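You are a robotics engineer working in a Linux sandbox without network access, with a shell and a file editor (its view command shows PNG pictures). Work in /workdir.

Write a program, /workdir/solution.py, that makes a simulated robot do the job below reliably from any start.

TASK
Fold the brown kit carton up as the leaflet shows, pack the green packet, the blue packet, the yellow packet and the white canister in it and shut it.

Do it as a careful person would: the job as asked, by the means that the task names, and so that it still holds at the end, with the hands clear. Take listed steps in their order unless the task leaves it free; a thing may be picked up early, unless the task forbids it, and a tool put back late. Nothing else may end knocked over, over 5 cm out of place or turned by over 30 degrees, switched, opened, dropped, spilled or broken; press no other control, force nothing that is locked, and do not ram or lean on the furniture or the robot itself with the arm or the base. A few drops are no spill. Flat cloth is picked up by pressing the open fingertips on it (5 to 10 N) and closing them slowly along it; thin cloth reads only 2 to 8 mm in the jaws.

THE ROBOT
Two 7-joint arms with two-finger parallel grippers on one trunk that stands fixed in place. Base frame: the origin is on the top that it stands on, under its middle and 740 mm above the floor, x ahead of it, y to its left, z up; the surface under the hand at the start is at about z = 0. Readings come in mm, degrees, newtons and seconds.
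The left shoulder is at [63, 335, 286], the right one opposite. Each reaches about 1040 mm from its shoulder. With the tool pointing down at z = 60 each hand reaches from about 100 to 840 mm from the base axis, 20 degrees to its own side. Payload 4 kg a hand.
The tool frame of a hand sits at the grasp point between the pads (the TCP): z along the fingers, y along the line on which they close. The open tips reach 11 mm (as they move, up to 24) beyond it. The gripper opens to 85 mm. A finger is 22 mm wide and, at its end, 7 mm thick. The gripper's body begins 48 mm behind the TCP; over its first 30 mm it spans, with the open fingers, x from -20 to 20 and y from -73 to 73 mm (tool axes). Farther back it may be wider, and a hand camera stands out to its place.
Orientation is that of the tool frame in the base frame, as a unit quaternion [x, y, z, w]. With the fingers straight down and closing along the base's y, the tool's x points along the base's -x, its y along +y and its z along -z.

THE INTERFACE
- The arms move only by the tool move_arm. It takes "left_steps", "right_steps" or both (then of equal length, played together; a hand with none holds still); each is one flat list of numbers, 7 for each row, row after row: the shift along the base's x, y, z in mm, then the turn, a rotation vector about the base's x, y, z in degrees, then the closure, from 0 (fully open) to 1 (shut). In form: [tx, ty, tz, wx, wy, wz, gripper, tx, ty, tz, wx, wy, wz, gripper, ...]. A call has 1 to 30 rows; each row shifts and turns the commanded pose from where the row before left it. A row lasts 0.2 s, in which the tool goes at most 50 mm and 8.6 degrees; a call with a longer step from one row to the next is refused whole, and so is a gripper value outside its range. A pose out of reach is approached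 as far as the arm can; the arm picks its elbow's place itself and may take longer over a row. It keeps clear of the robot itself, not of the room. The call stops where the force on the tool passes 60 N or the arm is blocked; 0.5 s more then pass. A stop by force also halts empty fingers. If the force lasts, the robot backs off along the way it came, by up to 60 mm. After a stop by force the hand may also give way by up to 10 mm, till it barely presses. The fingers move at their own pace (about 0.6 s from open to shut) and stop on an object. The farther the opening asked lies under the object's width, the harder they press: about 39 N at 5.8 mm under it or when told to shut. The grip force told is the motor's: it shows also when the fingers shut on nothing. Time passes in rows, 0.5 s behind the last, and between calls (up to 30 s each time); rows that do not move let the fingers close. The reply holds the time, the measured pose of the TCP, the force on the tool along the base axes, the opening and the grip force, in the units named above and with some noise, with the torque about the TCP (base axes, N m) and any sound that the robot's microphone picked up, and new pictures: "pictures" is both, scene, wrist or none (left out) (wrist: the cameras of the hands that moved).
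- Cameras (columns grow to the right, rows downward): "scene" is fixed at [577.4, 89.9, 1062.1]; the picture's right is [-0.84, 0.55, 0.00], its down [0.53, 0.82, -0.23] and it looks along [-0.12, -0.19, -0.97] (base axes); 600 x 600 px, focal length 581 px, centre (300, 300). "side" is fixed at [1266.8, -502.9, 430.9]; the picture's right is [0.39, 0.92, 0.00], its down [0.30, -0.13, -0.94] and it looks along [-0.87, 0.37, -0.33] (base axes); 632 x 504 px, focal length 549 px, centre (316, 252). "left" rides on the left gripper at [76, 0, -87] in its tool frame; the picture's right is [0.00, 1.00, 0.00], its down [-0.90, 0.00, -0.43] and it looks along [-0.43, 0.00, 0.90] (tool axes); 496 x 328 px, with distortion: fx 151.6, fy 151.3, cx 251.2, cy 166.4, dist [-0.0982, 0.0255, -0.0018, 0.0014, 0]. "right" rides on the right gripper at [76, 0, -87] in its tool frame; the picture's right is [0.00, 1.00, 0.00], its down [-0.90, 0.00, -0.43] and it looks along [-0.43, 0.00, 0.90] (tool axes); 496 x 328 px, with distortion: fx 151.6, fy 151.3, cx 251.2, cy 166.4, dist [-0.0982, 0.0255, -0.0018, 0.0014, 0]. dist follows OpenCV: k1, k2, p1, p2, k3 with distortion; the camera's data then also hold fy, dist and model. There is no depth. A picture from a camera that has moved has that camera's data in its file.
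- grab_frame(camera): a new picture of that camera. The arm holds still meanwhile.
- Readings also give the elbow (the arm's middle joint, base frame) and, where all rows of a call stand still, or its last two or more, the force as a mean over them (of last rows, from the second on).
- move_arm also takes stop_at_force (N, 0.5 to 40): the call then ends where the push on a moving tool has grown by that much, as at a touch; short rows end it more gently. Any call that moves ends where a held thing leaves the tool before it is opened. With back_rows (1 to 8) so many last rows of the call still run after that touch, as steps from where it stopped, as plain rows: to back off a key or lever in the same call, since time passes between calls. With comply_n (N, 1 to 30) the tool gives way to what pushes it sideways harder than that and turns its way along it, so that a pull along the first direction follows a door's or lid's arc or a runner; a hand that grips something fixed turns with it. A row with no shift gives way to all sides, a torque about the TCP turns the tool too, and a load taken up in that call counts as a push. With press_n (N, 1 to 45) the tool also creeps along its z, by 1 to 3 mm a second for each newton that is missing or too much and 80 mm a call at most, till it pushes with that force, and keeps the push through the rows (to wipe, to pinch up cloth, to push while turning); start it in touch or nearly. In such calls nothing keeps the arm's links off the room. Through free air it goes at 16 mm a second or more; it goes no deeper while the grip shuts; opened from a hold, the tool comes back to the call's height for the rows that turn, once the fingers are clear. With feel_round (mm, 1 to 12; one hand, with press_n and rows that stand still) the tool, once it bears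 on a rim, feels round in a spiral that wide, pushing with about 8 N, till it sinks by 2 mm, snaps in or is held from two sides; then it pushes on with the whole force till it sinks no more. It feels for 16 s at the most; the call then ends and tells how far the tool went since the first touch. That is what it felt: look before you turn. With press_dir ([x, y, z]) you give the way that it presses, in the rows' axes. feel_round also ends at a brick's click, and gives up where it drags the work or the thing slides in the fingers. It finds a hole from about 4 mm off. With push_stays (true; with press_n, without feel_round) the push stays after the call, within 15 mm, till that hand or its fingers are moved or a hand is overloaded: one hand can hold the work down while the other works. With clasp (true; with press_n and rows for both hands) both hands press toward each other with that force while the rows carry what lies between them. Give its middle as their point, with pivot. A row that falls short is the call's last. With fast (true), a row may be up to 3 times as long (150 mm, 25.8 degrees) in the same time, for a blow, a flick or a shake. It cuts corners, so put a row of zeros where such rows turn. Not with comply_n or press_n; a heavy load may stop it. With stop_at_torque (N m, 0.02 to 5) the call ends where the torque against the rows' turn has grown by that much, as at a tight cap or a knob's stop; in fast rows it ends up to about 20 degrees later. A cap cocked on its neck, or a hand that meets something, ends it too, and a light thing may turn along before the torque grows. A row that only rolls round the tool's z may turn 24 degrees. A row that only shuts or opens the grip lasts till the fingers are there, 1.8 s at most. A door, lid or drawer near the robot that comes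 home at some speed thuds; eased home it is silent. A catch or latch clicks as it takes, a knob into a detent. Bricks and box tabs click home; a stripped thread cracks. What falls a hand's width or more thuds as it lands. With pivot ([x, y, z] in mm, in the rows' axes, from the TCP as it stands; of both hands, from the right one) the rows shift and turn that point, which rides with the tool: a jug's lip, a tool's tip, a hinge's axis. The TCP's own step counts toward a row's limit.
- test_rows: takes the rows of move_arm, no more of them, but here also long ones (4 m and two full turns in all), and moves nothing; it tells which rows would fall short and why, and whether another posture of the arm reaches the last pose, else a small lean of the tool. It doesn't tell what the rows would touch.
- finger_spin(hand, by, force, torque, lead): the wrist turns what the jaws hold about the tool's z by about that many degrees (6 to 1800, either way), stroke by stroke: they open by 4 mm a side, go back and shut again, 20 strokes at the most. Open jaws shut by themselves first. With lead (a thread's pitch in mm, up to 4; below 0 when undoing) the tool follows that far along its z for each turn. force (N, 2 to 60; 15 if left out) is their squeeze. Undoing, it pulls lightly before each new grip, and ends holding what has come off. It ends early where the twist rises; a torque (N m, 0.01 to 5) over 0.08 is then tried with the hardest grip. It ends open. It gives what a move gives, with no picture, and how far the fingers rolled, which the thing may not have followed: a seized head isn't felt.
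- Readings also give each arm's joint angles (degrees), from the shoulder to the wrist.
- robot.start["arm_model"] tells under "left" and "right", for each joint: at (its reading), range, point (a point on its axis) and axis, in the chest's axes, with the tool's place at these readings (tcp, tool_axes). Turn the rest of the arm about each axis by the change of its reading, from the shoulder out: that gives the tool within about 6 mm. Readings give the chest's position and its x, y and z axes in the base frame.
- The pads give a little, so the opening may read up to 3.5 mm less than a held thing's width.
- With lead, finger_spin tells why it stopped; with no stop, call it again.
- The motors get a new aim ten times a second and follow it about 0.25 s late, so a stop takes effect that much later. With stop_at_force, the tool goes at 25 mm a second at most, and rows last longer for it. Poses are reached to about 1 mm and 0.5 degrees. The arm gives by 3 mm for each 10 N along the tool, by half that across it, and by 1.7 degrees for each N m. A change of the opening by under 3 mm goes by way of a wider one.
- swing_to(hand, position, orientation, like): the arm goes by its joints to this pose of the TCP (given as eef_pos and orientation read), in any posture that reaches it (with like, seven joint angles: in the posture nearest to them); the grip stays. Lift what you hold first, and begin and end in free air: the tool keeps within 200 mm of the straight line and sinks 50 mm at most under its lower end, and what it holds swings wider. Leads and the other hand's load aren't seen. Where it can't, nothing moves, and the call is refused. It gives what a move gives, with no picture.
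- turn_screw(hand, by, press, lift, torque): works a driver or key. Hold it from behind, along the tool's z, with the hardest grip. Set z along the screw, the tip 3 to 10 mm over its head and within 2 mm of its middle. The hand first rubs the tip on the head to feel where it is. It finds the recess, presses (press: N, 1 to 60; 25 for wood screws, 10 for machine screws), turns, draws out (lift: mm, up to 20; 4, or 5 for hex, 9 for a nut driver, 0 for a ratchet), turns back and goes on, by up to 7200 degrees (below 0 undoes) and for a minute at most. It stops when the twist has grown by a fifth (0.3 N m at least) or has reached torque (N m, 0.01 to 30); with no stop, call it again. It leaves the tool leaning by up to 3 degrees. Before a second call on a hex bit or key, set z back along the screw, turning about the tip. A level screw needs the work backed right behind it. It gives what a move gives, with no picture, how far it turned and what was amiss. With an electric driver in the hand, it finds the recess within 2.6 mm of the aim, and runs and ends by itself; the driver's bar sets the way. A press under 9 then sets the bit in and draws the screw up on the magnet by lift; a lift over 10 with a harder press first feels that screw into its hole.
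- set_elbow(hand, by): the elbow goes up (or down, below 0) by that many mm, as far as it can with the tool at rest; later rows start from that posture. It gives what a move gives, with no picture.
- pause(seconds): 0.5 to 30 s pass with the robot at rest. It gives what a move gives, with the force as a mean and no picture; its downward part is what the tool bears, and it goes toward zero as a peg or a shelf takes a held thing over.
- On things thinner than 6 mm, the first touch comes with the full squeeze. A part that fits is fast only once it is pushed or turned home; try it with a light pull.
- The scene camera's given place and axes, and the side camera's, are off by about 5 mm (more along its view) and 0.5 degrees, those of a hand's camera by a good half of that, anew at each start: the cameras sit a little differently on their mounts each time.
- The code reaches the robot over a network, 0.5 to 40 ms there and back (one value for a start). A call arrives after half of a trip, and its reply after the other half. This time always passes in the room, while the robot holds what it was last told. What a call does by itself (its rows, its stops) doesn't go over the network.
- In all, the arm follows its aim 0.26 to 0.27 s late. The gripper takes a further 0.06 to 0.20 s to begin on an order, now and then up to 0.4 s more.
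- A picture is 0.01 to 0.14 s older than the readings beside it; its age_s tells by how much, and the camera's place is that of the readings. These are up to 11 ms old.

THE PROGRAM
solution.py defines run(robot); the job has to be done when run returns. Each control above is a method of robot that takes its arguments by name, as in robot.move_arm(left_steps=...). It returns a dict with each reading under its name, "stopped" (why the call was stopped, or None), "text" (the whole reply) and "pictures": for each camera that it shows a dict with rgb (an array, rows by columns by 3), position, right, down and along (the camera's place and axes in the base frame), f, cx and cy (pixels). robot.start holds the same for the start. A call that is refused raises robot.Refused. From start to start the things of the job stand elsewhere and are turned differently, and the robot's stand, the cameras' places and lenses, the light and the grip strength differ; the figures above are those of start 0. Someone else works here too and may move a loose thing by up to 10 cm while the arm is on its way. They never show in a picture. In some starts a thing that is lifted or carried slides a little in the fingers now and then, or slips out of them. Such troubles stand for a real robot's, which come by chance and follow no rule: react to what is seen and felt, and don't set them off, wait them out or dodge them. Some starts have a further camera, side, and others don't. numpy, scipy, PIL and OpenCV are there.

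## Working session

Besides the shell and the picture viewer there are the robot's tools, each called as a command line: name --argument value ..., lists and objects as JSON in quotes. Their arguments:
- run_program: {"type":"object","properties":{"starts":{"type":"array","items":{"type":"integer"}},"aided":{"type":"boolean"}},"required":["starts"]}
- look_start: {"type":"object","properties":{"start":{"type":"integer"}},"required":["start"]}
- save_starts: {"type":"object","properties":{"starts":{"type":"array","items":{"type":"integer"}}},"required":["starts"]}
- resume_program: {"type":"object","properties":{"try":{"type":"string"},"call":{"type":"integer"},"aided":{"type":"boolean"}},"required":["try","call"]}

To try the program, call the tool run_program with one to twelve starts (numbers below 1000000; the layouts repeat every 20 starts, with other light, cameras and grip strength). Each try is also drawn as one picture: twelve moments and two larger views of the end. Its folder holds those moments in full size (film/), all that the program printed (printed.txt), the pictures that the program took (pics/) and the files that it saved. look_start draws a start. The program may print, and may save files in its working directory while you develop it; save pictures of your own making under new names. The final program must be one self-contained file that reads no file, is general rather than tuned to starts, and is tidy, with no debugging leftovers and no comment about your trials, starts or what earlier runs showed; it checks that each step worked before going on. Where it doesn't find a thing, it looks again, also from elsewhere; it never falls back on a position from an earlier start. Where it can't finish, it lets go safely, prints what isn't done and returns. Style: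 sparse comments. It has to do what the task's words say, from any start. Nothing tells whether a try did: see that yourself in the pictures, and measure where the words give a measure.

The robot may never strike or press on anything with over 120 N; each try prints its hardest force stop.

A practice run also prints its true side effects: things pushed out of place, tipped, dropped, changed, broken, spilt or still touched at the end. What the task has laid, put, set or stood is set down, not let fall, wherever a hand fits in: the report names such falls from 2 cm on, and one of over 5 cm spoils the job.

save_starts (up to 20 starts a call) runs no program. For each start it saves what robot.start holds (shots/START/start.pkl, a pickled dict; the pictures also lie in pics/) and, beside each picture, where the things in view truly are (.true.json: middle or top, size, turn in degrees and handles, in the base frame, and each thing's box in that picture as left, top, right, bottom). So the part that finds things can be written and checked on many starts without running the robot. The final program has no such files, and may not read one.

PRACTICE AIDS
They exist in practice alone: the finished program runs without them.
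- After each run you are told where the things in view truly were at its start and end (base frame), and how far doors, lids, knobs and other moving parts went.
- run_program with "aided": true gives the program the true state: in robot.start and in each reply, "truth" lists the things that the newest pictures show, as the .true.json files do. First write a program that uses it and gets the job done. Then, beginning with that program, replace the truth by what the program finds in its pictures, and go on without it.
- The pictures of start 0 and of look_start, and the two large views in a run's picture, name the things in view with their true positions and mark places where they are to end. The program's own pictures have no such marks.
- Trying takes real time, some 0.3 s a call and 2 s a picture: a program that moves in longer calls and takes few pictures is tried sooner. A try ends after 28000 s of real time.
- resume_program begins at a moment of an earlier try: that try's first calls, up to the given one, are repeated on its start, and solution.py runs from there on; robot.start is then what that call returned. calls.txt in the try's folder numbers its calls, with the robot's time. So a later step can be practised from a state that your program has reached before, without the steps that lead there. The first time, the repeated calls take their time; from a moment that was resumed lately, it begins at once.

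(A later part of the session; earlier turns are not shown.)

run_program --starts '[403,404,408,409,411,412,413,414,415,416,417,419]' --aided true

```text
start 403: the program ran to its end; ended at 1322 s after 676 calls; force stops 0; side effects: none; picture: runs/060_start403/film.png
truly, at the start (base frame, mm): brown kit carton middle [258.0, -338.0, 2.0], turned 62.0 degrees; green packet middle [325.0, -636.0, 9.0], turned -26.0 degrees; brown kit carton inside top [257.0, -337.0, 3.0], turned 62.0 degrees; blue packet middle [169.0, -624.0, 9.0], turned 34.0 degrees; yellow packet middle [324.0, -75.0, 9.0], turned -63.0 degrees; white canister middle [308.0, -170.0, 9.0], turned -74.0 degrees; carton leaflet middle [-7.0, -706.0, 133.0], turned 93.0 degrees; brown kit carton left front ear middle [289.0, -486.0, 2.0], turned to -0.0 degrees (shut 90.0, open 0.0); brown kit carton left side middle [203.0, -440.0, 2.0], turned to 0.0 degrees (shut 90.0, open 0.0); brown kit carton right side middle [314.0, -236.0, 2.0], turned to 0.0 degrees (shut 90.0, open 0.0); brown kit carton right front ear middle [399.0, -282.0, 2.0], turned to -0.0 degrees (shut 90.0, open 0.0); brown kit carton left back ear middle [119.0, -394.0, 2.0], turned to 0.0 degrees (shut 90.0, open 0.0); brown kit carton right back ear middle [230.0, -190.0, 2.0], turned to 0.0 degrees (shut 90.0, open 0.0)
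truly, at the end (base frame, mm): brown kit carton middle [303.0, -225.0, 2.0], turned -29.0 degrees; green packet middle [343.0, -212.0, 12.0], turned 61.0 degrees; brown kit carton inside top [304.0, -223.0, 3.0], turned -29.0 degrees; blue packet middle [293.0, -183.0, 12.0], turned 61.0 degrees; yellow packet middle [311.0, -264.0, 12.0], turned 60.0 degrees; white canister middle [264.0, -231.0, 12.0], turned 48.0 degrees; brown kit carton right front ear middle [324.0, -315.0, 26.0], turned to 89.6 degrees (shut 90.0, open 0.0); brown kit carton wall top middle [269.0, -284.0, 51.0], turned to 82.8 degrees (shut 90.0, open 0.0); brown kit carton front wall middle [268.0, -287.0, 26.0], turned to 89.5 degrees (shut 90.0, open 0.0); brown kit carton inner wall middle [271.0, -281.0, 27.0], turned to 97.3 degrees (shut 90.0, open 0.0); brown kit carton lid flap middle [273.0, -277.0, 28.0], turned to 85.1 degrees (shut 90.0, open 0.0); brown kit carton right lid wing middle [381.0, -264.0, 31.0], turned to 88.5 degrees (shut 90.0, open 0.0); brown kit carton right side middle [383.0, -270.0, 26.0], turned to 89.4 degrees (shut 90.0, open 0.0)
truly, parts that move: brown kit carton left front ear turns from 90 (shut) to 0 (open) degrees: -0 at the start, -20 to 154 on the way, 89.6 at the end; brown kit carton left side turns from 90 (shut) to 0 (open) degrees: 0 at the start, 0 to 143.3 on the way, 88.9 at the end; brown kit carton right side turns from 90 (shut) to 0 (open) degrees: 0 at the start, 0 to 140.5 on the way, 89.4 at the end; brown kit carton right front ear turns from 90 (shut) to 0 (open) degrees: -0 at the start, -12.4 to 152.9 on the way, 89.6 at the end; brown kit carton left back ear turns from 90 (shut) to 0 (open) degrees: 0 at the start, -19.9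 to 151.4 on the way, 89.5 at the end; brown kit carton right back ear turns from 90 (shut) to 0 (open) degrees: 0 at the start, -12.3 to 152.5 on the way, 89.5 at the end; brown kit carton inner wall turns from 90 (shut) to 0 (open) degrees: -0 at the start, -1.4 to 110.4 on the way, 97.3 at the end; brown kit carton wall top turns from 90 (shut) to 0 (open) degrees: -0 at the start, -0.6 to 98 on the way, 82.8 at the end
END call 676 real 1359 fr=90 to=83 in=97 ba=88 li=93 fl=85 s+=89 w+=88 e++=90 e-+=90 s-=89 w-=85 e+-=90 e--=90

start 404: the program ran to its end; ended at 1314 s after 697 calls; force stops 0; side effects: none; picture: runs/060_start404/film.png
truly, at the start (base frame, mm): brown kit carton middle [237.0, -229.0, 2.0], turned 59.0 degrees; green packet middle [311.0, -458.0, 9.0], turned -121.0 degrees; brown kit carton inside top [236.0, -228.0, 3.0], turned 59.0 degrees; blue packet middle [177.0, -436.0, 9.0], turned -70.0 degrees; yellow packet middle [297.0, -19.0, 9.0], turned 155.0 degrees; white canister middle [273.0, 42.0, 9.0], turned 87.0 degrees; brown kit carton right side middle [297.0, -130.0, 2.0], turned to 0.0 degrees (shut 90.0, open 0.0); brown kit carton right front ear middle [380.0, -180.0, 2.0], turned to -0.0 degrees (shut 90.0, open 0.0); brown kit carton right back ear middle [215.0, -81.0, 2.0], turned to 0.0 degrees (shut 90.0, open 0.0); brown kit carton right lid wing middle [128.0, -41.0, 2.0], turned to 0.0 degrees (shut 90.0, open 0.0); brown kit carton front wall middle [320.0, -279.0, 2.0], turned to -0.0 degrees (shut 90.0, open 0.0); brown kit carton back wall middle [155.0, -180.0, 2.0], turned to -0.0 degrees (shut 90.0, open 0.0); brown kit carton wall top middle [344.0, -293.0, 2.0], turned to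 -0.0 degrees (shut 90.0, open 0.0); brown kit carton inner wall middle [367.0, -307.0, 2.0], turned to -0.0 degrees (shut 90.0, open 0.0); brown kit carton lid middle [76.0, -133.0, 2.0], turned to -0.0 degrees (shut 90.0, open 0.0); brown kit carton left front ear middle [261.0, -379.0, 2.0], turned to -0.0 degrees (shut 90.0, open 0.0)
truly, at the end (base frame, mm): brown kit carton middle [299.0, 231.0, 2.0], turned -150.0 degrees; green packet middle [289.0, 187.0, 12.0], turned 120.0 degrees; brown kit carton inside top [300.0, 229.0, 3.0], turned -150.0 degrees; blue packet middle [337.0, 219.0, 12.0], turned -59.0 degrees; yellow packet middle [258.0, 241.0, 12.0], turned 120.0 degrees; white canister middle [308.0, 267.0, 12.0], turned 57.0 degrees; brown kit carton left front ear middle [319.0, 321.0, 26.0], turned to 89.6 degrees (shut 90.0, open 0.0); brown kit carton wall top middle [265.0, 290.0, 51.0], turned to 88.4 degrees (shut 90.0, open 0.0); brown kit carton front wall middle [263.0, 293.0, 26.0], turned to 89.4 degrees (shut 90.0, open 0.0); brown kit carton inner wall middle [267.0, 287.0, 27.0], turned to 90.8 degrees (shut 90.0, open 0.0); brown kit carton lid flap middle [269.0, 283.0, 29.0], turned to 86.5 degrees (shut 90.0, open 0.0); brown kit carton left lid wing middle [377.0, 271.0, 31.0], turned to 87.8 degrees (shut 90.0, open 0.0); brown kit carton left side middle [378.0, 277.0, 26.0], turned to 89.3 degrees (shut 90.0, open 0.0)
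truly, parts that move: brown kit carton right side turns from 90 (shut) to 0 (open) degrees: 0 at the start, 0 to 142.4 on the way, 89.2 at the end; brown kit carton right front ear turns from 90 (shut) to 0 (open) degrees: -0 at the start, -17.6 to 157.9 on the way, 89.6 at the end; brown kit carton right back ear turns from 90 (shut) to 0 (open) degrees: 0 at the start, -17.5 to 152.2 on the way, 89.4 at the end; brown kit carton right lid wing turns from 90 (shut) to 0 (open) degrees: 0 at the start, 0 to 147.3 on the way, 87.2 at the end; brown kit carton front wall turns from 90 (shut) to 0 (open) degrees: -0 at the start, -0 to 91.2 on the way, 89.4 at the end; brown kit carton back wall turns from 90 (shut) to 0 (open) degrees: -0 at the start, -2.1 to 90.5 on the way, 87.4 at the end; brown kit carton wall top turns from 90 (shut) to 0 (open) degrees: -0 at the start, -0 to 97.8 on the way, 88.4 at the end; brown kit carton inner wall turns from 90 (shut) to 0 (open) degrees: -0 at the start, -0.8 to 107.7 on the way, 90.8 at the end
Setback: the white canister slipped out
END call 697 real 1375 fr=89 to=88 in=91 ba=87 li=93 fl=86 s+=89 w+=87 e++=90 e-+=89 s-=89 w-=88 e+-=90 e--=89

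start 408: the program ran to its end; ended at 1024 s after 544 calls; force stops 0; side effects: none; picture: runs/060_start408/film.png
truly, at the start (base frame, mm): brown kit carton middle [346.0, -87.0, 2.0], turned 154.0 degrees; green packet middle [596.0, -289.0, 9.0], turned -178.0 degrees; brown kit carton inside top [346.0, -89.0, 3.0], turned 154.0 degrees; blue packet middle [491.0, -235.0, 9.0], turned 179.0 degrees; yellow packet middle [187.0, 56.0, 9.0], turned -107.0 degrees; white canister middle [236.0, 234.0, 9.0], turned 126.0 degrees; brown kit carton left back ear middle [408.0, -224.0, 2.0], turned to 0.0 degrees (shut 90.0, open 0.0); brown kit carton left lid wing middle [357.0, -305.0, 2.0], turned to 0.0 degrees (shut 90.0, open 0.0); brown kit carton left side middle [451.0, -139.0, 2.0], turned to 0.0 degrees (shut 90.0, open 0.0); carton leaflet middle [478.0, -550.0, 133.0], turned 151.0 degrees; brown kit carton back wall middle [304.0, -174.0, 2.0], turned to -0.0 degrees (shut 90.0, open 0.0); brown kit carton lid middle [264.0, -255.0, 2.0], turned to -0.0 degrees (shut 90.0, open 0.0); brown kit carton inner wall middle [413.0, 49.0, 2.0], turned to -0.0 degrees (shut 90.0, open 0.0); brown kit carton left front ear middle [494.0, -51.0, 2.0], turned to -0.0 degrees (shut 90.0, open 0.0); brown kit carton wall top middle [401.0, 24.0, 2.0], turned to -0.0 degrees (shut 90.0, open 0.0); brown kit carton front wall middle [389.0, -1.0, 2.0], turned to -0.0 degrees (shut 90.0, open 0.0)
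truly, at the end (base frame, mm): brown kit carton middle [333.0, -232.0, 2.0], turned -31.0 degrees; green packet middle [371.0, -221.0, 12.0], turned -120.0 degrees; brown kit carton inside top [333.0, -231.0, 3.0], turned -31.0 degrees; blue packet middle [321.0, -191.0, 12.0], turned -121.0 degrees; yellow packet middle [342.0, -269.0, 12.0], turned -121.0 degrees; white canister middle [292.0, -240.0, 12.0], turned 155.0 degrees; carton leaflet middle [478.0, -550.0, 133.0], turned 151.0 degrees; brown kit carton wall top middle [297.0, -291.0, 51.0], turned to 80.8 degrees (shut 90.0, open 0.0); brown kit carton right front ear middle [351.0, -323.0, 26.0], turned to 89.6 degrees (shut 90.0, open 0.0); brown kit carton front wall middle [296.0, -294.0, 26.0], turned to 89.5 degrees (shut 90.0, open 0.0); brown kit carton lid flap middle [302.0, -284.0, 30.0], turned to 87.0 degrees (shut 90.0, open 0.0); brown kit carton inner wall middle [299.0, -288.0, 28.0], turned to 98.3 degrees (shut 90.0, open 0.0); brown kit carton right lid wing middle [410.0, -274.0, 32.0], turned to 87.7 degrees (shut 90.0, open 0.0); brown kit carton right side middle [411.0, -279.0, 26.0], turned to 89.2 degrees (shut 90.0, open 0.0)
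truly, parts that move: brown kit carton left back ear turns from 90 (shut) to 0 (open) degrees: 0 at the start, -10.7 to 153.4 on the way, 89.5 at the end; brown kit carton left lid wing turns from 90 (shut) to 0 (open) degrees: 0 at the start, 0 to 149.3 on the way, 87.2 at the end; brown kit carton left side turns from 90 (shut) to 0 (open) degrees: 0 at the start, 0 to 139.7 on the way, 88.8 at the end; brown kit carton back wall turns from 90 (shut) to 0 (open) degrees: -0 at the start, -0.2 to 90.5 on the way, 87.4 at the end; brown kit carton lid turns from 90 (shut) to 0 (open) degrees: -0 at the start, -1.7 to 92.6 on the way, 92.6 at the end; brown kit carton inner wall turns from 90 (shut) to 0 (open) degrees: -0 at the start, -0.9 to 107.3 on the way, 98.3 at the end; brown kit carton left front ear turns from 90 (shut) to 0 (open) degrees: -0 at the start, -10.7 to 153.7 on the way, 89.6 at the end; brown kit carton wall top turns from 90 (shut) to 0 (open) degrees: -0 at the start, -0.1 to 98.1 on the way, 80.8 at the end
END call 544 real 1148 fr=90 to=81 in=98 ba=87 li=93 fl=87 s+=89 w+=88 e++=90 e-+=90 s-=89 w-=87 e+-=90 e--=90

start 409: the program ran to its end; ended at 1154 s after 618 calls; force stops 0; side effects: none; picture: runs/060_start409/film.png
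truly, at the start (base frame, mm): brown kit carton middle [360.0, -290.0, 2.0], turned 54.0 degrees; green packet middle [288.0, -477.0, 9.0], turned 46.0 degrees; brown kit carton inside top [359.0, -289.0, 3.0], turned 54.0 degrees; blue packet middle [336.0, -653.0, 9.0], turned -40.0 degrees; yellow packet middle [392.0, -20.0, 9.0], turned -35.0 degrees; white canister middle [326.0, -39.0, 9.0], turned 170.0 degrees; brown kit carton right back ear middle [351.0, -140.0, 2.0], turned to 0.0 degrees (shut 90.0, open 0.0); brown kit carton right lid wing middle [268.0, -93.0, 2.0], turned to 0.0 degrees (shut 90.0, open 0.0); brown kit carton right side middle [429.0, -196.0, 2.0], turned to 0.0 degrees (shut 90.0, open 0.0); brown kit carton left front ear middle [371.0, -441.0, 2.0], turned to -0.0 degrees (shut 90.0, open 0.0); brown kit carton lid middle [209.0, -180.0, 2.0], turned to -0.0 degrees (shut 90.0, open 0.0); brown kit carton back wall middle [282.0, -234.0, 2.0], turned to -0.0 degrees (shut 90.0, open 0.0); brown kit carton left side middle [292.0, -384.0, 2.0], turned to 0.0 degrees (shut 90.0, open 0.0); brown kit carton wall top middle [461.0, -363.0, 2.0], turned to -0.0 degrees (shut 90.0, open 0.0); brown kit carton inner wall middle [483.0, -379.0, 2.0], turned to -0.0 degrees (shut 90.0, open 0.0); brown kit carton front wall middle [438.0, -347.0, 2.0], turned to -0.0 degrees (shut 90.0, open 0.0)
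truly, at the end (base frame, mm): brown kit carton middle [410.0, -147.0, 2.0], turned -14.0 degrees; green packet middle [444.0, -127.0, 12.0], turned 76.0 degrees; brown kit carton inside top [410.0, -145.0, 3.0], turned -14.0 degrees; blue packet middle [388.0, -108.0, 12.0], turned 76.0 degrees; yellow packet middle [430.0, -182.0, 12.0], turned -104.0 degrees; white canister middle [374.0, -163.0, 12.0], turned -173.0 degrees; carton leaflet middle [72.0, -752.0, 133.0], turned 104.0 degrees
truly, parts that move: brown kit carton right back ear turns from 90 (shut) to 0 (open) degrees: 0 at the start, -11.1 to 152.8 on the way, 89.5 at the end; brown kit carton right lid wing turns from 90 (shut) to 0 (open) degrees: 0 at the start, 0 to 148.8 on the way, 87.7 at the end; brown kit carton right side turns from 90 (shut) to 0 (open) degrees: 0 at the start, 0 to 139.9 on the way, 89.2 at the end; brown kit carton left front ear turns from 90 (shut) to 0 (open) degrees: -0 at the start, -14.9 to 152.9 on the way, 89.6 at the end; brown kit carton lid turns from 90 (shut) to 0 (open) degrees: -0 at the start, -0.4 to 92.4 on the way, 92.4 at the end; brown kit carton back wall turns from 90 (shut) to 0 (open) degrees: -0 at the start, -0.3 to 90.5 on the way, 87.4 at the end; brown kit carton left side turns from 90 (shut) to 0 (open) degrees: 0 at the start, 0 to 141.7 on the way, 88.8 at the end; brown kit carton wall top turns from 90 (shut) to 0 (open) degrees: -0 at the start, -0.6 to 97.9 on the way, 80.5 at the end
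Setback: the crease keeps only 0 degrees
END call 618 real 1233 fr=90 to=80 in=99 ba=87 li=92 fl=87 s+=89 w+=88 e++=90 e-+=90 s-=89 w-=84 e+-=90 e--=90

start 411: the program ran to its end; ended at 1328 s after 725 calls; force stops 0; side effects: none; picture: runs/060_start411/film.png
truly, at the start (base frame, mm): brown kit carton middle [223.0, 7.0, 2.0], turned -86.0 degrees; green packet middle [125.0, 209.0, 9.0], turned -167.0 degrees; brown kit carton inside top [225.0, 7.0, 3.0], turned -86.0 degrees; blue packet middle [221.0, 277.0, 9.0], turned 52.0 degrees; yellow packet middle [151.0, -233.0, 9.0], turned -96.0 degrees; white canister middle [338.0, -180.0, 9.0], turned -158.0 degrees; carton leaflet middle [437.0, 409.0, 133.0], turned -81.0 degrees; brown kit carton right lid wing middle [420.0, -86.0, 2.0], turned to 0.0 degrees (shut 90.0, open 0.0); brown kit carton lid flap middle [496.0, 25.0, 2.0], turned to 0.0 degrees (shut 90.0, open 0.0); brown kit carton left lid wing middle [406.0, 125.0, 2.0], turned to 0.0 degrees (shut 90.0, open 0.0); brown kit carton lid middle [410.0, 19.0, 2.0], turned to -0.0 degrees (shut 90.0, open 0.0); brown kit carton right back ear middle [326.0, -102.0, 2.0], turned to 0.0 degrees (shut 90.0, open 0.0); brown kit carton left back ear middle [311.0, 129.0, 2.0], turned to 0.0 degrees (shut 90.0, open 0.0); brown kit carton back wall middle [319.0, 13.0, 2.0], turned to -0.0 degrees (shut 90.0, open 0.0); brown kit carton right side middle [230.0, -109.0, 2.0], turned to 0.0 degrees (shut 90.0, open 0.0); brown kit carton left side middle [216.0, 123.0, 2.0], turned to 0.0 degrees (shut 90.0, open 0.0)
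truly, at the end (base frame, mm): brown kit carton inside top [532.0, -17.0, 3.0], turned 165.0 degrees; carton leaflet middle [437.0, 409.0, 133.0], turned -81.0 degrees
truly, parts that move: brown kit carton right lid wing turns from 90 (shut) to 0 (open) degrees: 0 at the start, 0 to 149 on the way, 87.7 at the end; brown kit carton lid flap turns from 90 (shut) to 0 (open) degrees: 0 at the start, 0 to 100.9 on the way, 87.2 at the end; brown kit carton left lid wing turns from 90 (shut) to 0 (open) degrees: 0 at the start, 0 to 146.8 on the way, 87.7 at the end; brown kit carton lid turns from 90 (shut) to 0 (open) degrees: -0 at the start, -0.3 to 92.4 on the way, 92.4 at the end; brown kit carton right back ear turns from 90 (shut) to 0 (open) degrees: 0 at the start, -13.4 to 153 on the way, 89.5 at the end; brown kit carton left back ear turns from 90 (shut) to 0 (open) degrees: 0 at the start, -14.3 to 153.9 on the way, 89.5 at the end; brown kit carton back wall turns from 90 (shut) to 0 (open) degrees: -0 at the start, -0.1 to 90.5 on the way, 87.4 at the end; brown kit carton right side turns from 90 (shut) to 0 (open) degrees: 0 at the start, 0 to 141 on the way, 89.2 at the end
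Setback: the jaws did not get the white canister alone
Setback: the crease keeps only -1 degrees
END call 725 real 1474 fr=90 to=81 in=98 ba=87 li=92 fl=87 s+=89 w+=88 e++=90 e-+=90 s-=89 w-=88 e+-=90 e--=90

start 412: the program ran to its end; ended at 1065 s after 559 calls; force stops 0; side effects: none; picture: runs/060_start412/film.png
truly, at the start (base frame, mm): brown kit carton middle [335.0, -37.0, 2.0], turned 104.0 degrees; green packet middle [568.0, -134.0, 9.0], turned 37.0 degrees; brown kit carton inside top [333.0, -37.0, 3.0], turned 104.0 degrees; blue packet middle [621.0, -289.0, 9.0], turned 44.0 degrees; yellow packet middle [241.0, 208.0, 9.0], turned 68.0 degrees; white canister middle [179.0, 245.0, 9.0], turned -37.0 degrees; brown kit carton right front ear middle [401.0, 100.0, 2.0], turned to -0.0 degrees (shut 90.0, open 0.0); brown kit carton left front ear middle [458.0, -125.0, 2.0], turned to -0.0 degrees (shut 90.0, open 0.0); brown kit carton left side middle [364.0, -149.0, 2.0], turned to 0.0 degrees (shut 90.0, open 0.0); brown kit carton inner wall middle [482.0, 1.0, 2.0], turned to -0.0 degrees (shut 90.0, open 0.0); brown kit carton wall top middle [455.0, -6.0, 2.0], turned to -0.0 degrees (shut 90.0, open 0.0); brown kit carton right side middle [306.0, 76.0, 2.0], turned to 0.0 degrees (shut 90.0, open 0.0); brown kit carton front wall middle [428.0, -13.0, 2.0], turned to -0.0 degrees (shut 90.0, open 0.0); brown kit carton left back ear middle [271.0, -173.0, 2.0], turned to 0.0 degrees (shut 90.0, open 0.0); brown kit carton right back ear middle [214.0, 52.0, 2.0], turned to 0.0 degrees (shut 90.0, open 0.0); carton leaflet middle [450.0, -583.0, 133.0], turned 147.0 degrees
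truly, at the end (base frame, mm): brown kit carton middle [339.0, -194.0, 2.0], turned -30.0 degrees; green packet middle [380.0, -178.0, 12.0], turned 59.0 degrees; brown kit carton inside top [340.0, -192.0, 3.0], turned -30.0 degrees; blue packet middle [330.0, -151.0, 12.0], turned 60.0 degrees; yellow packet middle [349.0, -233.0, 12.0], turned 60.0 degrees; white canister middle [300.0, -200.0, 12.0], turned -6.0 degrees; carton leaflet middle [450.0, -583.0, 133.0], turned 147.0 degrees; brown kit carton wall top middle [305.0, -253.0, 51.0], turned to 80.8 degrees (shut 90.0, open 0.0); brown kit carton right front ear middle [360.0, -284.0, 26.0], turned to 89.6 degrees (shut 90.0, open 0.0)
truly, parts that move: brown kit carton right front ear turns from 90 (shut) to 0 (open) degrees: -0 at the start, -16.9 to 153 on the way, 89.6 at the end; brown kit carton left front ear turns from 90 (shut) to 0 (open) degrees: -0 at the start, -11.8 to 153 on the way, 89.8 at the end; brown kit carton left side turns from 90 (shut) to 0 (open) degrees: 0 at the start, 0 to 140.2 on the way, 88.9 at the end; brown kit carton inner wall turns from 90 (shut) to 0 (open) degrees: -0 at the start, -0.8 to 110.4 on the way, 98.3 at the end; brown kit carton wall top turns from 90 (shut) to 0 (open) degrees: -0 at the start, -0 to 97.9 on the way, 80.8 at the end; brown kit carton right side turns from 90 (shut) to 0 (open) degrees: 0 at the start, 0 to 142.1 on the way, 89.3 at the end; brown kit carton front wall turns from 90 (shut) to 0 (open) degrees: -0 at the start, -0 to 91.8 on the way, 89.5 at the end; brown kit carton left back ear turns from 90 (shut) to 0 (open) degrees: 0 at the start, -11.8 to 154 on the way, 89.5 at the end
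Setback: the jaws did not get the blue packet alone
Setback: the blue packet slipped out
END call 559 real 1147 fr=90 to=81 in=98 ba=87 li=93 fl=87 s+=89 w+=88 e++=90 e-+=90 s-=89 w-=86 e+-=90 e--=90

start 413: the program ran to its end; ended at 1191 s after 668 calls; force stops 0; side effects: none; picture: runs/060_start413/film.png
truly, at the start (base frame, mm): brown kit carton middle [252.0, -54.0, 2.0], turned 138.0 degrees; green packet middle [448.0, -158.0, 9.0], turned 150.0 degrees; brown kit carton inside top [251.0, -55.0, 3.0], turned 138.0 degrees; blue packet middle [369.0, -232.0, 9.0], turned 8.0 degrees; yellow packet middle [150.0, 125.0, 9.0], turned -68.0 degrees; white canister middle [41.0, 124.0, 9.0], turned 159.0 degrees; brown kit carton inner wall middle [353.0, 58.0, 2.0], turned to -0.0 degrees (shut 90.0, open 0.0); brown kit carton left front ear middle [403.0, -60.0, 2.0], turned to -0.0 degrees (shut 90.0, open 0.0); brown kit carton wall top middle [335.0, 38.0, 2.0], turned to -0.0 degrees (shut 90.0, open 0.0); brown kit carton front wall middle [316.0, 17.0, 2.0], turned to -0.0 degrees (shut 90.0, open 0.0); brown kit carton left side middle [338.0, -132.0, 2.0], turned to 0.0 degrees (shut 90.0, open 0.0); brown kit carton left back ear middle [273.0, -203.0, 2.0], turned to 0.0 degrees (shut 90.0, open 0.0); carton leaflet middle [294.0, -560.0, 133.0], turned 147.0 degrees; brown kit carton right front ear middle [231.0, 96.0, 2.0], turned to -0.0 degrees (shut 90.0, open 0.0); brown kit carton left lid wing middle [202.0, -266.0, 2.0], turned to 0.0 degrees (shut 90.0, open 0.0); brown kit carton back wall middle [187.0, -125.0, 2.0], turned to -0.0 degrees (shut 90.0, open 0.0)
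truly, at the end (base frame, mm): carton leaflet middle [294.0, -560.0, 133.0], turned 147.0 degrees; brown kit carton wall top middle [266.0, -334.0, 51.0], turned to 89.3 degrees (shut 90.0, open 0.0); brown kit carton front wall middle [264.0, -337.0, 26.0], turned to 89.4 degrees (shut 90.0, open 0.0); brown kit carton inner wall middle [268.0, -330.0, 27.0], turned to 89.9 degrees (shut 90.0, open 0.0); brown kit carton lid flap middle [270.0, -326.0, 28.0], turned to 86.0 degrees (shut 90.0, open 0.0); brown kit carton right lid wing middle [378.0, -312.0, 31.0], turned to 87.8 degrees (shut 90.0, open 0.0); brown kit carton right side middle [379.0, -318.0, 26.0], turned to 89.4 degrees (shut 90.0, open 0.0); brown kit carton lid middle [302.0, -267.0, 49.0], turned to 93.7 degrees (shut 90.0, open 0.0)
truly, parts that move: brown kit carton inner wall turns from 90 (shut) to 0 (open) degrees: -0 at the start, -0.7 to 109.6 on the way, 89.9 at the end; brown kit carton left front ear turns from 90 (shut) to 0 (open) degrees: -0 at the start, -10.1 to 152.5 on the way, 89.6 at the end; brown kit carton wall top turns from 90 (shut) to 0 (open) degrees: -0 at the start, -0.1 to 97.5 on the way, 89.3 at the end; brown kit carton front wall turns from 90 (shut) to 0 (open) degrees: -0 at the start, -0 to 91.4 on the way, 89.4 at the end; brown kit carton left side turns from 90 (shut) to 0 (open) degrees: 0 at the start, 0 to 139.4 on the way, 89.4 at the end; brown kit carton left back ear turns from 90 (shut) to 0 (open) degrees: 0 at the start, -10.1 to 153.4 on the way, 89.4 at the end; brown kit carton right front ear turns from 90 (shut) to 0 (open) degrees: -0 at the start, -18.9 to 150.9 on the way, 89.6 at the end; brown kit carton left lid wing turns from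 90 (shut) to 0 (open) degrees: 0 at the start, 0 to 148.7 on the way, 86.8 at the end
Setback: the jaws did not get the white canister alone
END call 668 real 1370 fr=89 to=89 in=90 ba=88 li=94 fl=86 s+=89 w+=88 e++=90 e-+=89 s-=89 w-=87 e+-=90 e--=89

start 414: the program ran to its end; ended at 1128 s after 650 calls; force stops 0; side effects: none; picture: runs/060_start414/film.png
truly, at the start (base frame, mm): brown kit carton middle [400.0, -47.0, 2.0], turned 136.0 degrees; green packet middle [517.0, -229.0, 9.0], turned -139.0 degrees; brown kit carton inside top [398.0, -48.0, 3.0], turned 136.0 degrees; blue packet middle [641.0, -100.0, 9.0], turned -75.0 degrees; yellow packet middle [206.0, 100.0, 9.0], turned -24.0 degrees; white canister middle [158.0, -12.0, 9.0], turned -52.0 degrees; brown kit carton right front ear middle [384.0, 103.0, 2.0], turned to -0.0 degrees (shut 90.0, open 0.0); brown kit carton left lid wing middle [344.0, -257.0, 2.0], turned to 0.0 degrees (shut 90.0, open 0.0); brown kit carton inner wall middle [505.0, 62.0, 2.0], turned to -0.0 degrees (shut 90.0, open 0.0); brown kit carton wall top middle [486.0, 42.0, 2.0], turned to -0.0 degrees (shut 90.0, open 0.0); brown kit carton left back ear middle [417.0, -197.0, 2.0], turned to 0.0 degrees (shut 90.0, open 0.0); brown kit carton front wall middle [466.0, 22.0, 2.0], turned to -0.0 degrees (shut 90.0, open 0.0); carton leaflet middle [500.0, -474.0, 133.0], turned 147.0 degrees; brown kit carton lid middle [270.0, -182.0, 2.0], turned to -0.0 degrees (shut 90.0, open 0.0); brown kit carton right side middle [316.0, 33.0, 2.0], turned to 0.0 degrees (shut 90.0, open 0.0); brown kit carton back wall middle [333.0, -117.0, 2.0], turned to -0.0 degrees (shut 90.0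, open 0.0)
truly, at the end (base frame, mm): carton leaflet middle [500.0, -474.0, 133.0], turned 147.0 degrees
truly, parts that move: brown kit carton right front ear turns from 90 (shut) to 0 (open) degrees: -0 at the start, -17.4 to 154.3 on the way, 89.6 at the end; brown kit carton left lid wing turns from 90 (shut) to 0 (open) degrees: 0 at the start, 0 to 143.8 on the way, 87.8 at the end; brown kit carton inner wall turns from 90 (shut) to 0 (open) degrees: -0 at the start, -0.8 to 107.8 on the way, 97.7 at the end; brown kit carton wall top turns from 90 (shut) to 0 (open) degrees: -0 at the start, -0.1 to 96.4 on the way, 81.6 at the end; brown kit carton left back ear turns from 90 (shut) to 0 (open) degrees: 0 at the start, -10.1 to 152 on the way, 89.5 at the end; brown kit carton front wall turns from 90 (shut) to 0 (open) degrees: -0 at the start, -0 to 91.4 on the way, 89.5 at the end; brown kit carton lid turns from 90 (shut) to 0 (open) degrees: -0 at the start, -1.6 to 93.8 on the way, 93.8 at the end; brown kit carton right side turns from 90 (shut) to 0 (open) degrees: 0 at the start, 0 to 142.3 on the way, 89.4 at the end
END call 650 real 1353 fr=90 to=82 in=98 ba=88 li=94 fl=86 s+=89 w+=88 e++=90 e-+=90 s-=89 w-=88 e+-=90 e--=90

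start 415: the program ran to its end; ended at 1289 s after 743 calls; force stops 0; side effects: none; picture: runs/060_start415/film.png
truly, at the start (base frame, mm): brown kit carton middle [239.0, -58.0, 2.0], turned 114.0 degrees; green packet middle [384.0, -219.0, 9.0], turned 151.0 degrees; brown kit carton inside top [238.0, -59.0, 3.0], turned 114.0 degrees; blue packet middle [481.0, -187.0, 9.0], turned 171.0 degrees; yellow packet middle [72.0, 70.0, 9.0], turned -3.0 degrees; white canister middle [116.0, 140.0, 9.0], turned -48.0 degrees; carton leaflet middle [317.0, -525.0, 133.0], turned 135.0 degrees; brown kit carton inner wall middle [378.0, 3.0, 2.0], turned to -0.0 degrees (shut 90.0, open 0.0); brown kit carton wall top middle [353.0, -8.0, 2.0], turned to -0.0 degrees (shut 90.0, open 0.0); brown kit carton front wall middle [327.0, -19.0, 2.0], turned to -0.0 degrees (shut 90.0, open 0.0); brown kit carton left front ear middle [375.0, -125.0, 2.0], turned to -0.0 degrees (shut 90.0, open 0.0); brown kit carton right front ear middle [281.0, 87.0, 2.0], turned to -0.0 degrees (shut 90.0, open 0.0); brown kit carton left side middle [287.0, -164.0, 2.0], turned to 0.0 degrees (shut 90.0, open 0.0)
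truly, at the end (base frame, mm): carton leaflet middle [317.0, -525.0, 133.0], turned 135.0 degrees; brown kit carton wall top middle [268.0, -287.0, 51.0], turned to 80.6 degrees (shut 90.0, open 0.0); brown kit carton front wall middle [266.0, -290.0, 26.0], turned to 89.5 degrees (shut 90.0, open 0.0); brown kit carton inner wall middle [269.0, -284.0, 28.0], turned to 98.7 degrees (shut 90.0, open 0.0); brown kit carton right lid wing middle [380.0, -270.0, 31.0], turned to 87.8 degrees (shut 90.0, open 0.0); brown kit carton right side middle [381.0, -275.0, 26.0], turned to 89.3 degrees (shut 90.0, open 0.0)
truly, parts that move: brown kit carton inner wall turns from 90 (shut) to 0 (open) degrees: -0 at the start, -0.6 to 107.9 on the way, 98.7 at the end; brown kit carton wall top turns from 90 (shut) to 0 (open) degrees: -0 at the start, -1 to 97.5 on the way, 80.6 at the end; brown kit carton front wall turns from 90 (shut) to 0 (open) degrees: -0 at the start, -0 to 91.1 on the way, 89.5 at the end; brown kit carton left front ear turns from 90 (shut) to 0 (open) degrees: -0 at the start, -14.9 to 152.6 on the way, 89.6 at the end; brown kit carton right front ear turns from 90 (shut) to 0 (open) degrees: -0 at the start, -14.1 to 153.6 on the way, 89.6 at the end; brown kit carton left side turns from 90 (shut) to 0 (open) degrees: 0 at the start, 0 to 141.7 on the way, 88.8 at the end; brown kit carton right side turns from 90 (shut) to 0 (open) degrees: 0 at the start, 0 to 141.3 on the way, 89.3 at the end; brown kit carton back wall turns from 90 (shut) to 0 (open) degrees: -0 at the start, -0.2 to 90.5 on the way, 87.4 at the end
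Setback: a finger came down on something beside the blue packet
END call 743 real 1522 fr=90 to=81 in=99 ba=87 li=93 fl=86 s+=89 w+=88 e++=90 e-+=90 s-=89 w-=88 e+-=90 e--=90

start 416: the program ran to its end; ended at 1144 s after 650 calls; force stops 0; side effects: none; picture: runs/060_start416/film.png
truly, at the start (base frame, mm): brown kit carton middle [303.0, -81.0, 2.0], turned 99.0 degrees; green packet middle [385.0, -257.0, 9.0], turned 14.0 degrees; brown kit carton inside top [301.0, -82.0, 3.0], turned 99.0 degrees; blue packet middle [534.0, -268.0, 9.0], turned -32.0 degrees; yellow packet middle [206.0, 107.0, 9.0], turned 170.0 degrees; white canister middle [39.0, 81.0, 9.0], turned -114.0 degrees; carton leaflet middle [377.0, -514.0, 133.0], turned 146.0 degrees; brown kit carton right front ear middle [381.0, 49.0, 2.0], turned to -0.0 degrees (shut 90.0, open 0.0); brown kit carton right side middle [285.0, 34.0, 2.0], turned to 0.0 degrees (shut 90.0, open 0.0); brown kit carton left front ear middle [417.0, -181.0, 2.0], turned to -0.0 degrees (shut 90.0, open 0.0); brown kit carton front wall middle [398.0, -66.0, 2.0], turned to -0.0 degrees (shut 90.0, open 0.0); brown kit carton wall top middle [425.0, -62.0, 2.0], turned to -0.0 degrees (shut 90.0, open 0.0); brown kit carton left side middle [321.0, -196.0, 2.0], turned to 0.0 degrees (shut 90.0, open 0.0); brown kit carton inner wall middle [452.0, -58.0, 2.0], turned to -0.0 degrees (shut 90.0, open 0.0); brown kit carton right back ear middle [190.0, 18.0, 2.0], turned to 0.0 degrees (shut 90.0, open 0.0); brown kit carton left back ear middle [226.0, -211.0, 2.0], turned to 0.0 degrees (shut 90.0, open 0.0)
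truly, at the end (base frame, mm): brown kit carton inside top [339.0, -188.0, 3.0], turned -30.0 degrees; carton leaflet middle [377.0, -514.0, 133.0], turned 146.0 degrees; brown kit carton wall top middle [304.0, -249.0, 51.0], turned to 81.9 degrees (shut 90.0, open 0.0)
truly, parts that move: brown kit carton right front ear turns from 90 (shut) to 0 (open) degrees: -0 at the start, -13.7 to 153.6 on the way, 89.6 at the end; brown kit carton right side turns from 90 (shut) to 0 (open) degrees: 0 at the start, 0 to 141.1 on the way, 89.3 at the end; brown kit carton left front ear turns from 90 (shut) to 0 (open) degrees: -0 at the start, -19.1 to 153.3 on the way, 99.2 at the end; brown kit carton front wall turns from 90 (shut) to 0 (open) degrees: -0 at the start, -0 to 91.2 on the way, 89.5 at the end; brown kit carton wall top turns from 90 (shut) to 0 (open) degrees: -0 at the start, -0.1 to 97.4 on the way, 81.9 at the end; brown kit carton left side turns from 90 (shut) to 0 (open) degrees: 0 at the start, 0 to 143 on the way, 88.8 at the end; brown kit carton inner wall turns from 90 (shut) to 0 (open) degrees: -0 at the start, -0.7 to 108 on the way, 97.2 at the end; brown kit carton right back ear turns from 90 (shut) to 0 (open) degrees: 0 at the start, -13.7 to 153 on the way, 89.5 at the end
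Setback: the jaws did not get the yellow packet alone
END call 650 real 1378 fr=90 to=82 in=97 ba=87 li=93 fl=87 s+=89 w+=88 e++=90 e-+=90 s-=89 w-=88 e+-=99 e--=90

start 417: the program ran to its end; ended at 1317 s after 675 calls; force stops 0; side effects: none; picture: runs/060_start417/film.png
truly, at the start (base frame, mm): brown kit carton middle [269.0, -285.0, 2.0], turned 93.0 degrees; green packet middle [212.0, -477.0, 9.0], turned -148.0 degrees; brown kit carton inside top [267.0, -285.0, 3.0], turned 93.0 degrees; blue packet middle [299.0, -514.0, 9.0], turned 91.0 degrees; yellow packet middle [242.0, 63.0, 9.0], turned -104.0 degrees; white canister middle [232.0, -64.0, 9.0], turned -151.0 degrees; brown kit carton right front ear middle [361.0, -164.0, 2.0], turned to -0.0 degrees (shut 90.0, open 0.0); brown kit carton right side middle [264.0, -169.0, 2.0], turned to 0.0 degrees (shut 90.0, open 0.0); brown kit carton left front ear middle [372.0, -396.0, 2.0], turned to -0.0 degrees (shut 90.0, open 0.0); brown kit carton wall top middle [393.0, -279.0, 2.0], turned to -0.0 degrees (shut 90.0, open 0.0); brown kit carton front wall middle [365.0, -280.0, 2.0], turned to -0.0 degrees (shut 90.0, open 0.0); brown kit carton inner wall middle [420.0, -278.0, 2.0], turned to -0.0 degrees (shut 90.0, open 0.0); brown kit carton right back ear middle [168.0, -173.0, 2.0], turned to 0.0 degrees (shut 90.0, open 0.0); brown kit carton left side middle [274.0, -401.0, 2.0], turned to 0.0 degrees (shut 90.0, open 0.0); brown kit carton left back ear middle [179.0, -405.0, 2.0], turned to 0.0 degrees (shut 90.0, open 0.0); brown kit carton back wall middle [173.0, -289.0, 2.0], turned to -0.0 degrees (shut 90.0, open 0.0)
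truly, at the end (base frame, mm): brown kit carton middle [264.0, -310.0, 2.0], turned -30.0 degrees; green packet middle [303.0, -294.0, 12.0], turned 60.0 degrees; brown kit carton inside top [265.0, -309.0, 3.0], turned -30.0 degrees; blue packet middle [252.0, -265.0, 12.0], turned -119.0 degrees; yellow packet middle [272.0, -350.0, 12.0], turned -120.0 degrees; white canister middle [223.0, -314.0, 12.0], turned -151.0 degrees; brown kit carton wall top middle [231.0, -370.0, 51.0], turned to 80.4 degrees (shut 90.0, open 0.0); brown kit carton right front ear middle [285.0, -401.0, 26.0], turned to 89.6 degrees (shut 90.0, open 0.0); brown kit carton right lid wing middle [343.0, -350.0, 32.0], turned to 87.7 degrees (shut 90.0, open 0.0); brown kit carton front wall middle [229.0, -373.0, 26.0], turned to 89.5 degrees (shut 90.0, open 0.0); brown kit carton right side middle [344.0, -356.0, 26.0], turned to 89.3 degrees (shut 90.0, open 0.0); brown kit carton lid flap middle [235.0, -363.0, 30.0], turned to 86.8 degrees (shut 90.0, open 0.0); brown kit carton inner wall middle [232.0, -367.0, 28.0], turned to 98.8 degrees (shut 90.0, open 0.0); brown kit carton lid middle [268.0, -304.0, 50.0], turned to 92.8 degrees (shut 90.0, open 0.0); brown kit carton left front ear middle [176.0, -339.0, 26.0], turned to 89.6 degrees (shut 90.0, open 0.0); brown kit carton right back ear middle [354.0, -283.0, 26.0], turned to 89.5 degrees (shut 90.0, open 0.0)
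truly, parts that move: brown kit carton right front ear turns from 90 (shut) to 0 (open) degrees: -0 at the start, -13.3 to 153 on the way, 89.6 at the end; brown kit carton right side turns from 90 (shut) to 0 (open) degrees: 0 at the start, 0 to 140.9 on the way, 89.3 at the end; brown kit carton left front ear turns from 90 (shut) to 0 (open) degrees: -0 at the start, -15.1 to 152.9 on the way, 89.6 at the end; brown kit carton wall top turns from 90 (shut) to 0 (open) degrees: -0 at the start, -0 to 97.6 on the way, 80.4 at the end; brown kit carton front wall turns from 90 (shut) to 0 (open) degrees: -0 at the start, -0 to 91.3 on the way, 89.5 at the end; brown kit carton inner wall turns from 90 (shut) to 0 (open) degrees: -0 at the start, -0.7 to 108.2 on the way, 98.8 at the end; brown kit carton right back ear turns from 90 (shut) to 0 (open) degrees: 0 at the start, -13.2 to 152.9 on the way, 89.5 at the end; brown kit carton left side turns from 90 (shut) to 0 (open) degrees: 0 at the start, 0 to 141.8 on the way, 88.8 at the end
Setback: the jaws did not get the blue packet alone
END call 675 real 1442 fr=90 to=80 in=99 ba=87 li=93 fl=87 s+=89 w+=88 e++=90 e-+=90 s-=89 w-=87 e+-=90 e--=90

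start 419: the program ran to its end; ended at 1128 s after 598 calls; force stops 0; side effects: none; picture: runs/060_start419/film.png
truly, at the start (base frame, mm): brown kit carton middle [243.0, 40.0, 2.0], turned 99.0 degrees; green packet middle [574.0, -141.0, 9.0], turned 48.0 degrees; brown kit carton inside top [242.0, 40.0, 3.0], turned 99.0 degrees; blue packet middle [429.0, -265.0, 9.0], turned 14.0 degrees; yellow packet middle [131.0, 224.0, 9.0], turned -128.0 degrees; white canister middle [207.0, 295.0, 9.0], turned -145.0 degrees; brown kit carton left front ear middle [357.0, -60.0, 2.0], turned to -0.0 degrees (shut 90.0, open 0.0); brown kit carton right front ear middle [322.0, 169.0, 2.0], turned to -0.0 degrees (shut 90.0, open 0.0); brown kit carton inner wall middle [393.0, 63.0, 2.0], turned to -0.0 degrees (shut 90.0, open 0.0); brown kit carton wall top middle [366.0, 59.0, 2.0], turned to -0.0 degrees (shut 90.0, open 0.0); brown kit carton left side middle [261.0, -75.0, 2.0], turned to 0.0 degrees (shut 90.0, open 0.0); brown kit carton front wall middle [339.0, 54.0, 2.0], turned to -0.0 degrees (shut 90.0, open 0.0); brown kit carton right side middle [226.0, 155.0, 2.0], turned to 0.0 degrees (shut 90.0, open 0.0); brown kit carton left back ear middle [166.0, -89.0, 2.0], turned to 0.0 degrees (shut 90.0, open 0.0); carton leaflet middle [363.0, -499.0, 133.0], turned 147.0 degrees; brown kit carton back wall middle [148.0, 26.0, 2.0], turned to -0.0 degrees (shut 90.0, open 0.0)
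truly, at the end (base frame, mm): brown kit carton middle [343.0, -190.0, 2.0], turned -29.0 degrees; green packet middle [383.0, -179.0, 12.0], turned 61.0 degrees; brown kit carton inside top [344.0, -189.0, 3.0], turned -29.0 degrees; blue packet middle [332.0, -148.0, 12.0], turned 61.0 degrees; yellow packet middle [354.0, -229.0, 12.0], turned -119.0 degrees; white canister middle [305.0, -199.0, 12.0], turned -90.0 degrees; carton leaflet middle [363.0, -499.0, 133.0], turned 147.0 degrees; brown kit carton wall top middle [310.0, -250.0, 51.0], turned to 82.7 degrees (shut 90.0, open 0.0); brown kit carton right front ear middle [364.0, -281.0, 26.0], turned to 89.6 degrees (shut 90.0, open 0.0)
truly, parts that move: brown kit carton left front ear turns from 90 (shut) to 0 (open) degrees: -0 at the start, -14.6 to 153.2 on the way, 89.8 at the end; brown kit carton right front ear turns from 90 (shut) to 0 (open) degrees: -0 at the start, -18.1 to 152.9 on the way, 89.6 at the end; brown kit carton inner wall turns from 90 (shut) to 0 (open) degrees: -0 at the start, -0.7 to 107.8 on the way, 97.7 at the end; brown kit carton wall top turns from 90 (shut) to 0 (open) degrees: -0 at the start, -0.1 to 97.2 on the way, 82.7 at the end; brown kit carton left side turns from 90 (shut) to 0 (open) degrees: 0 at the start, 0 to 141.6 on the way, 88.9 at the end; brown kit carton front wall turns from 90 (shut) to 0 (open) degrees: -0 at the start, -0 to 91.5 on the way, 89.5 at the end; brown kit carton right side turns from 90 (shut) to 0 (open) degrees: 0 at the start, 0 to 142.6 on the way, 89.2 at the end; brown kit carton left back ear turns from 90 (shut) to 0 (open) degrees: 0 at the start, -14.6 to 152.5 on the way, 89.5 at the end
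Setback: the blue packet slipped out
END call 598 real 1328 fr=90 to=83 in=98 ba=89 li=92 fl=87 s+=89 w+=88 e++=90 e-+=90 s-=89 w-=86 e+-=90 e--=90
```

```bash
cd /workdir; ls; ls runs 2>/dev/null | tail -5; wc -l src/*.py; cat dev/lg.sh; cat dev/lk.sh
```

```text
dev
pics
runs
shots
solution.py
src
src_053
start0
tmp
060_start414
060_start415
060_start416
060_start417
060_start419
  185 src/p1_geo.py
  191 src/p2_arm.py
  370 src/p3_see.py
  272 src/p4_paths.py
  177 src/p5_move.py
  727 src/p6_job.py
 1922 total
#!/bin/bash
# lg.sh run[_start] [grep -v pattern] [tail]
r=${1%%_*}; s='*'; [[ $1 == *_* ]] && s=${1#*_}
for d in /workdir/runs/$(printf %03d $r)_start$s; do echo "== $(basename $d)"; grep -Ev "${2:-      do}" $d/log.txt | cut -c1-${W:-190} | tail -${3:-70}; done
#!/bin/bash
awk '/^STEP 8/{f=1} /^STEP 9/{f=0} f' runs/$1/log.txt | grep -E "      do|click|PRINT" | grep -v "do shut" | python3 -c "
import sys,re
out=[]
for l in sys.stdin:
    m=re.match(r' +do \d+ (.) \[(.*?)\] F \[(.*?)\] w([-\d.]+).*?fr=([-\d.]+) to=([-\d.]+) in=([-\d.]+)',l)
    if m:
        p=[float(v) for v in m[2].split()]; F=[float(v) for v in m[3].split()]
        out.append('x%.0fz%.0f F%.0f,%.0f w%.0f %.0f,%.0f,%.0f'%(p[0],p[2],F[0],F[2],float(m[4]),float(m[5]),float(m[6]),float(m[7])))
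    elif 'PRINT' in l: out.append(l.strip()[6:50])
    elif 'click' in l: out.append('CLICK*%d'%l.count('click'))
print(' | '.join(out[:${2:-60}]))"
```

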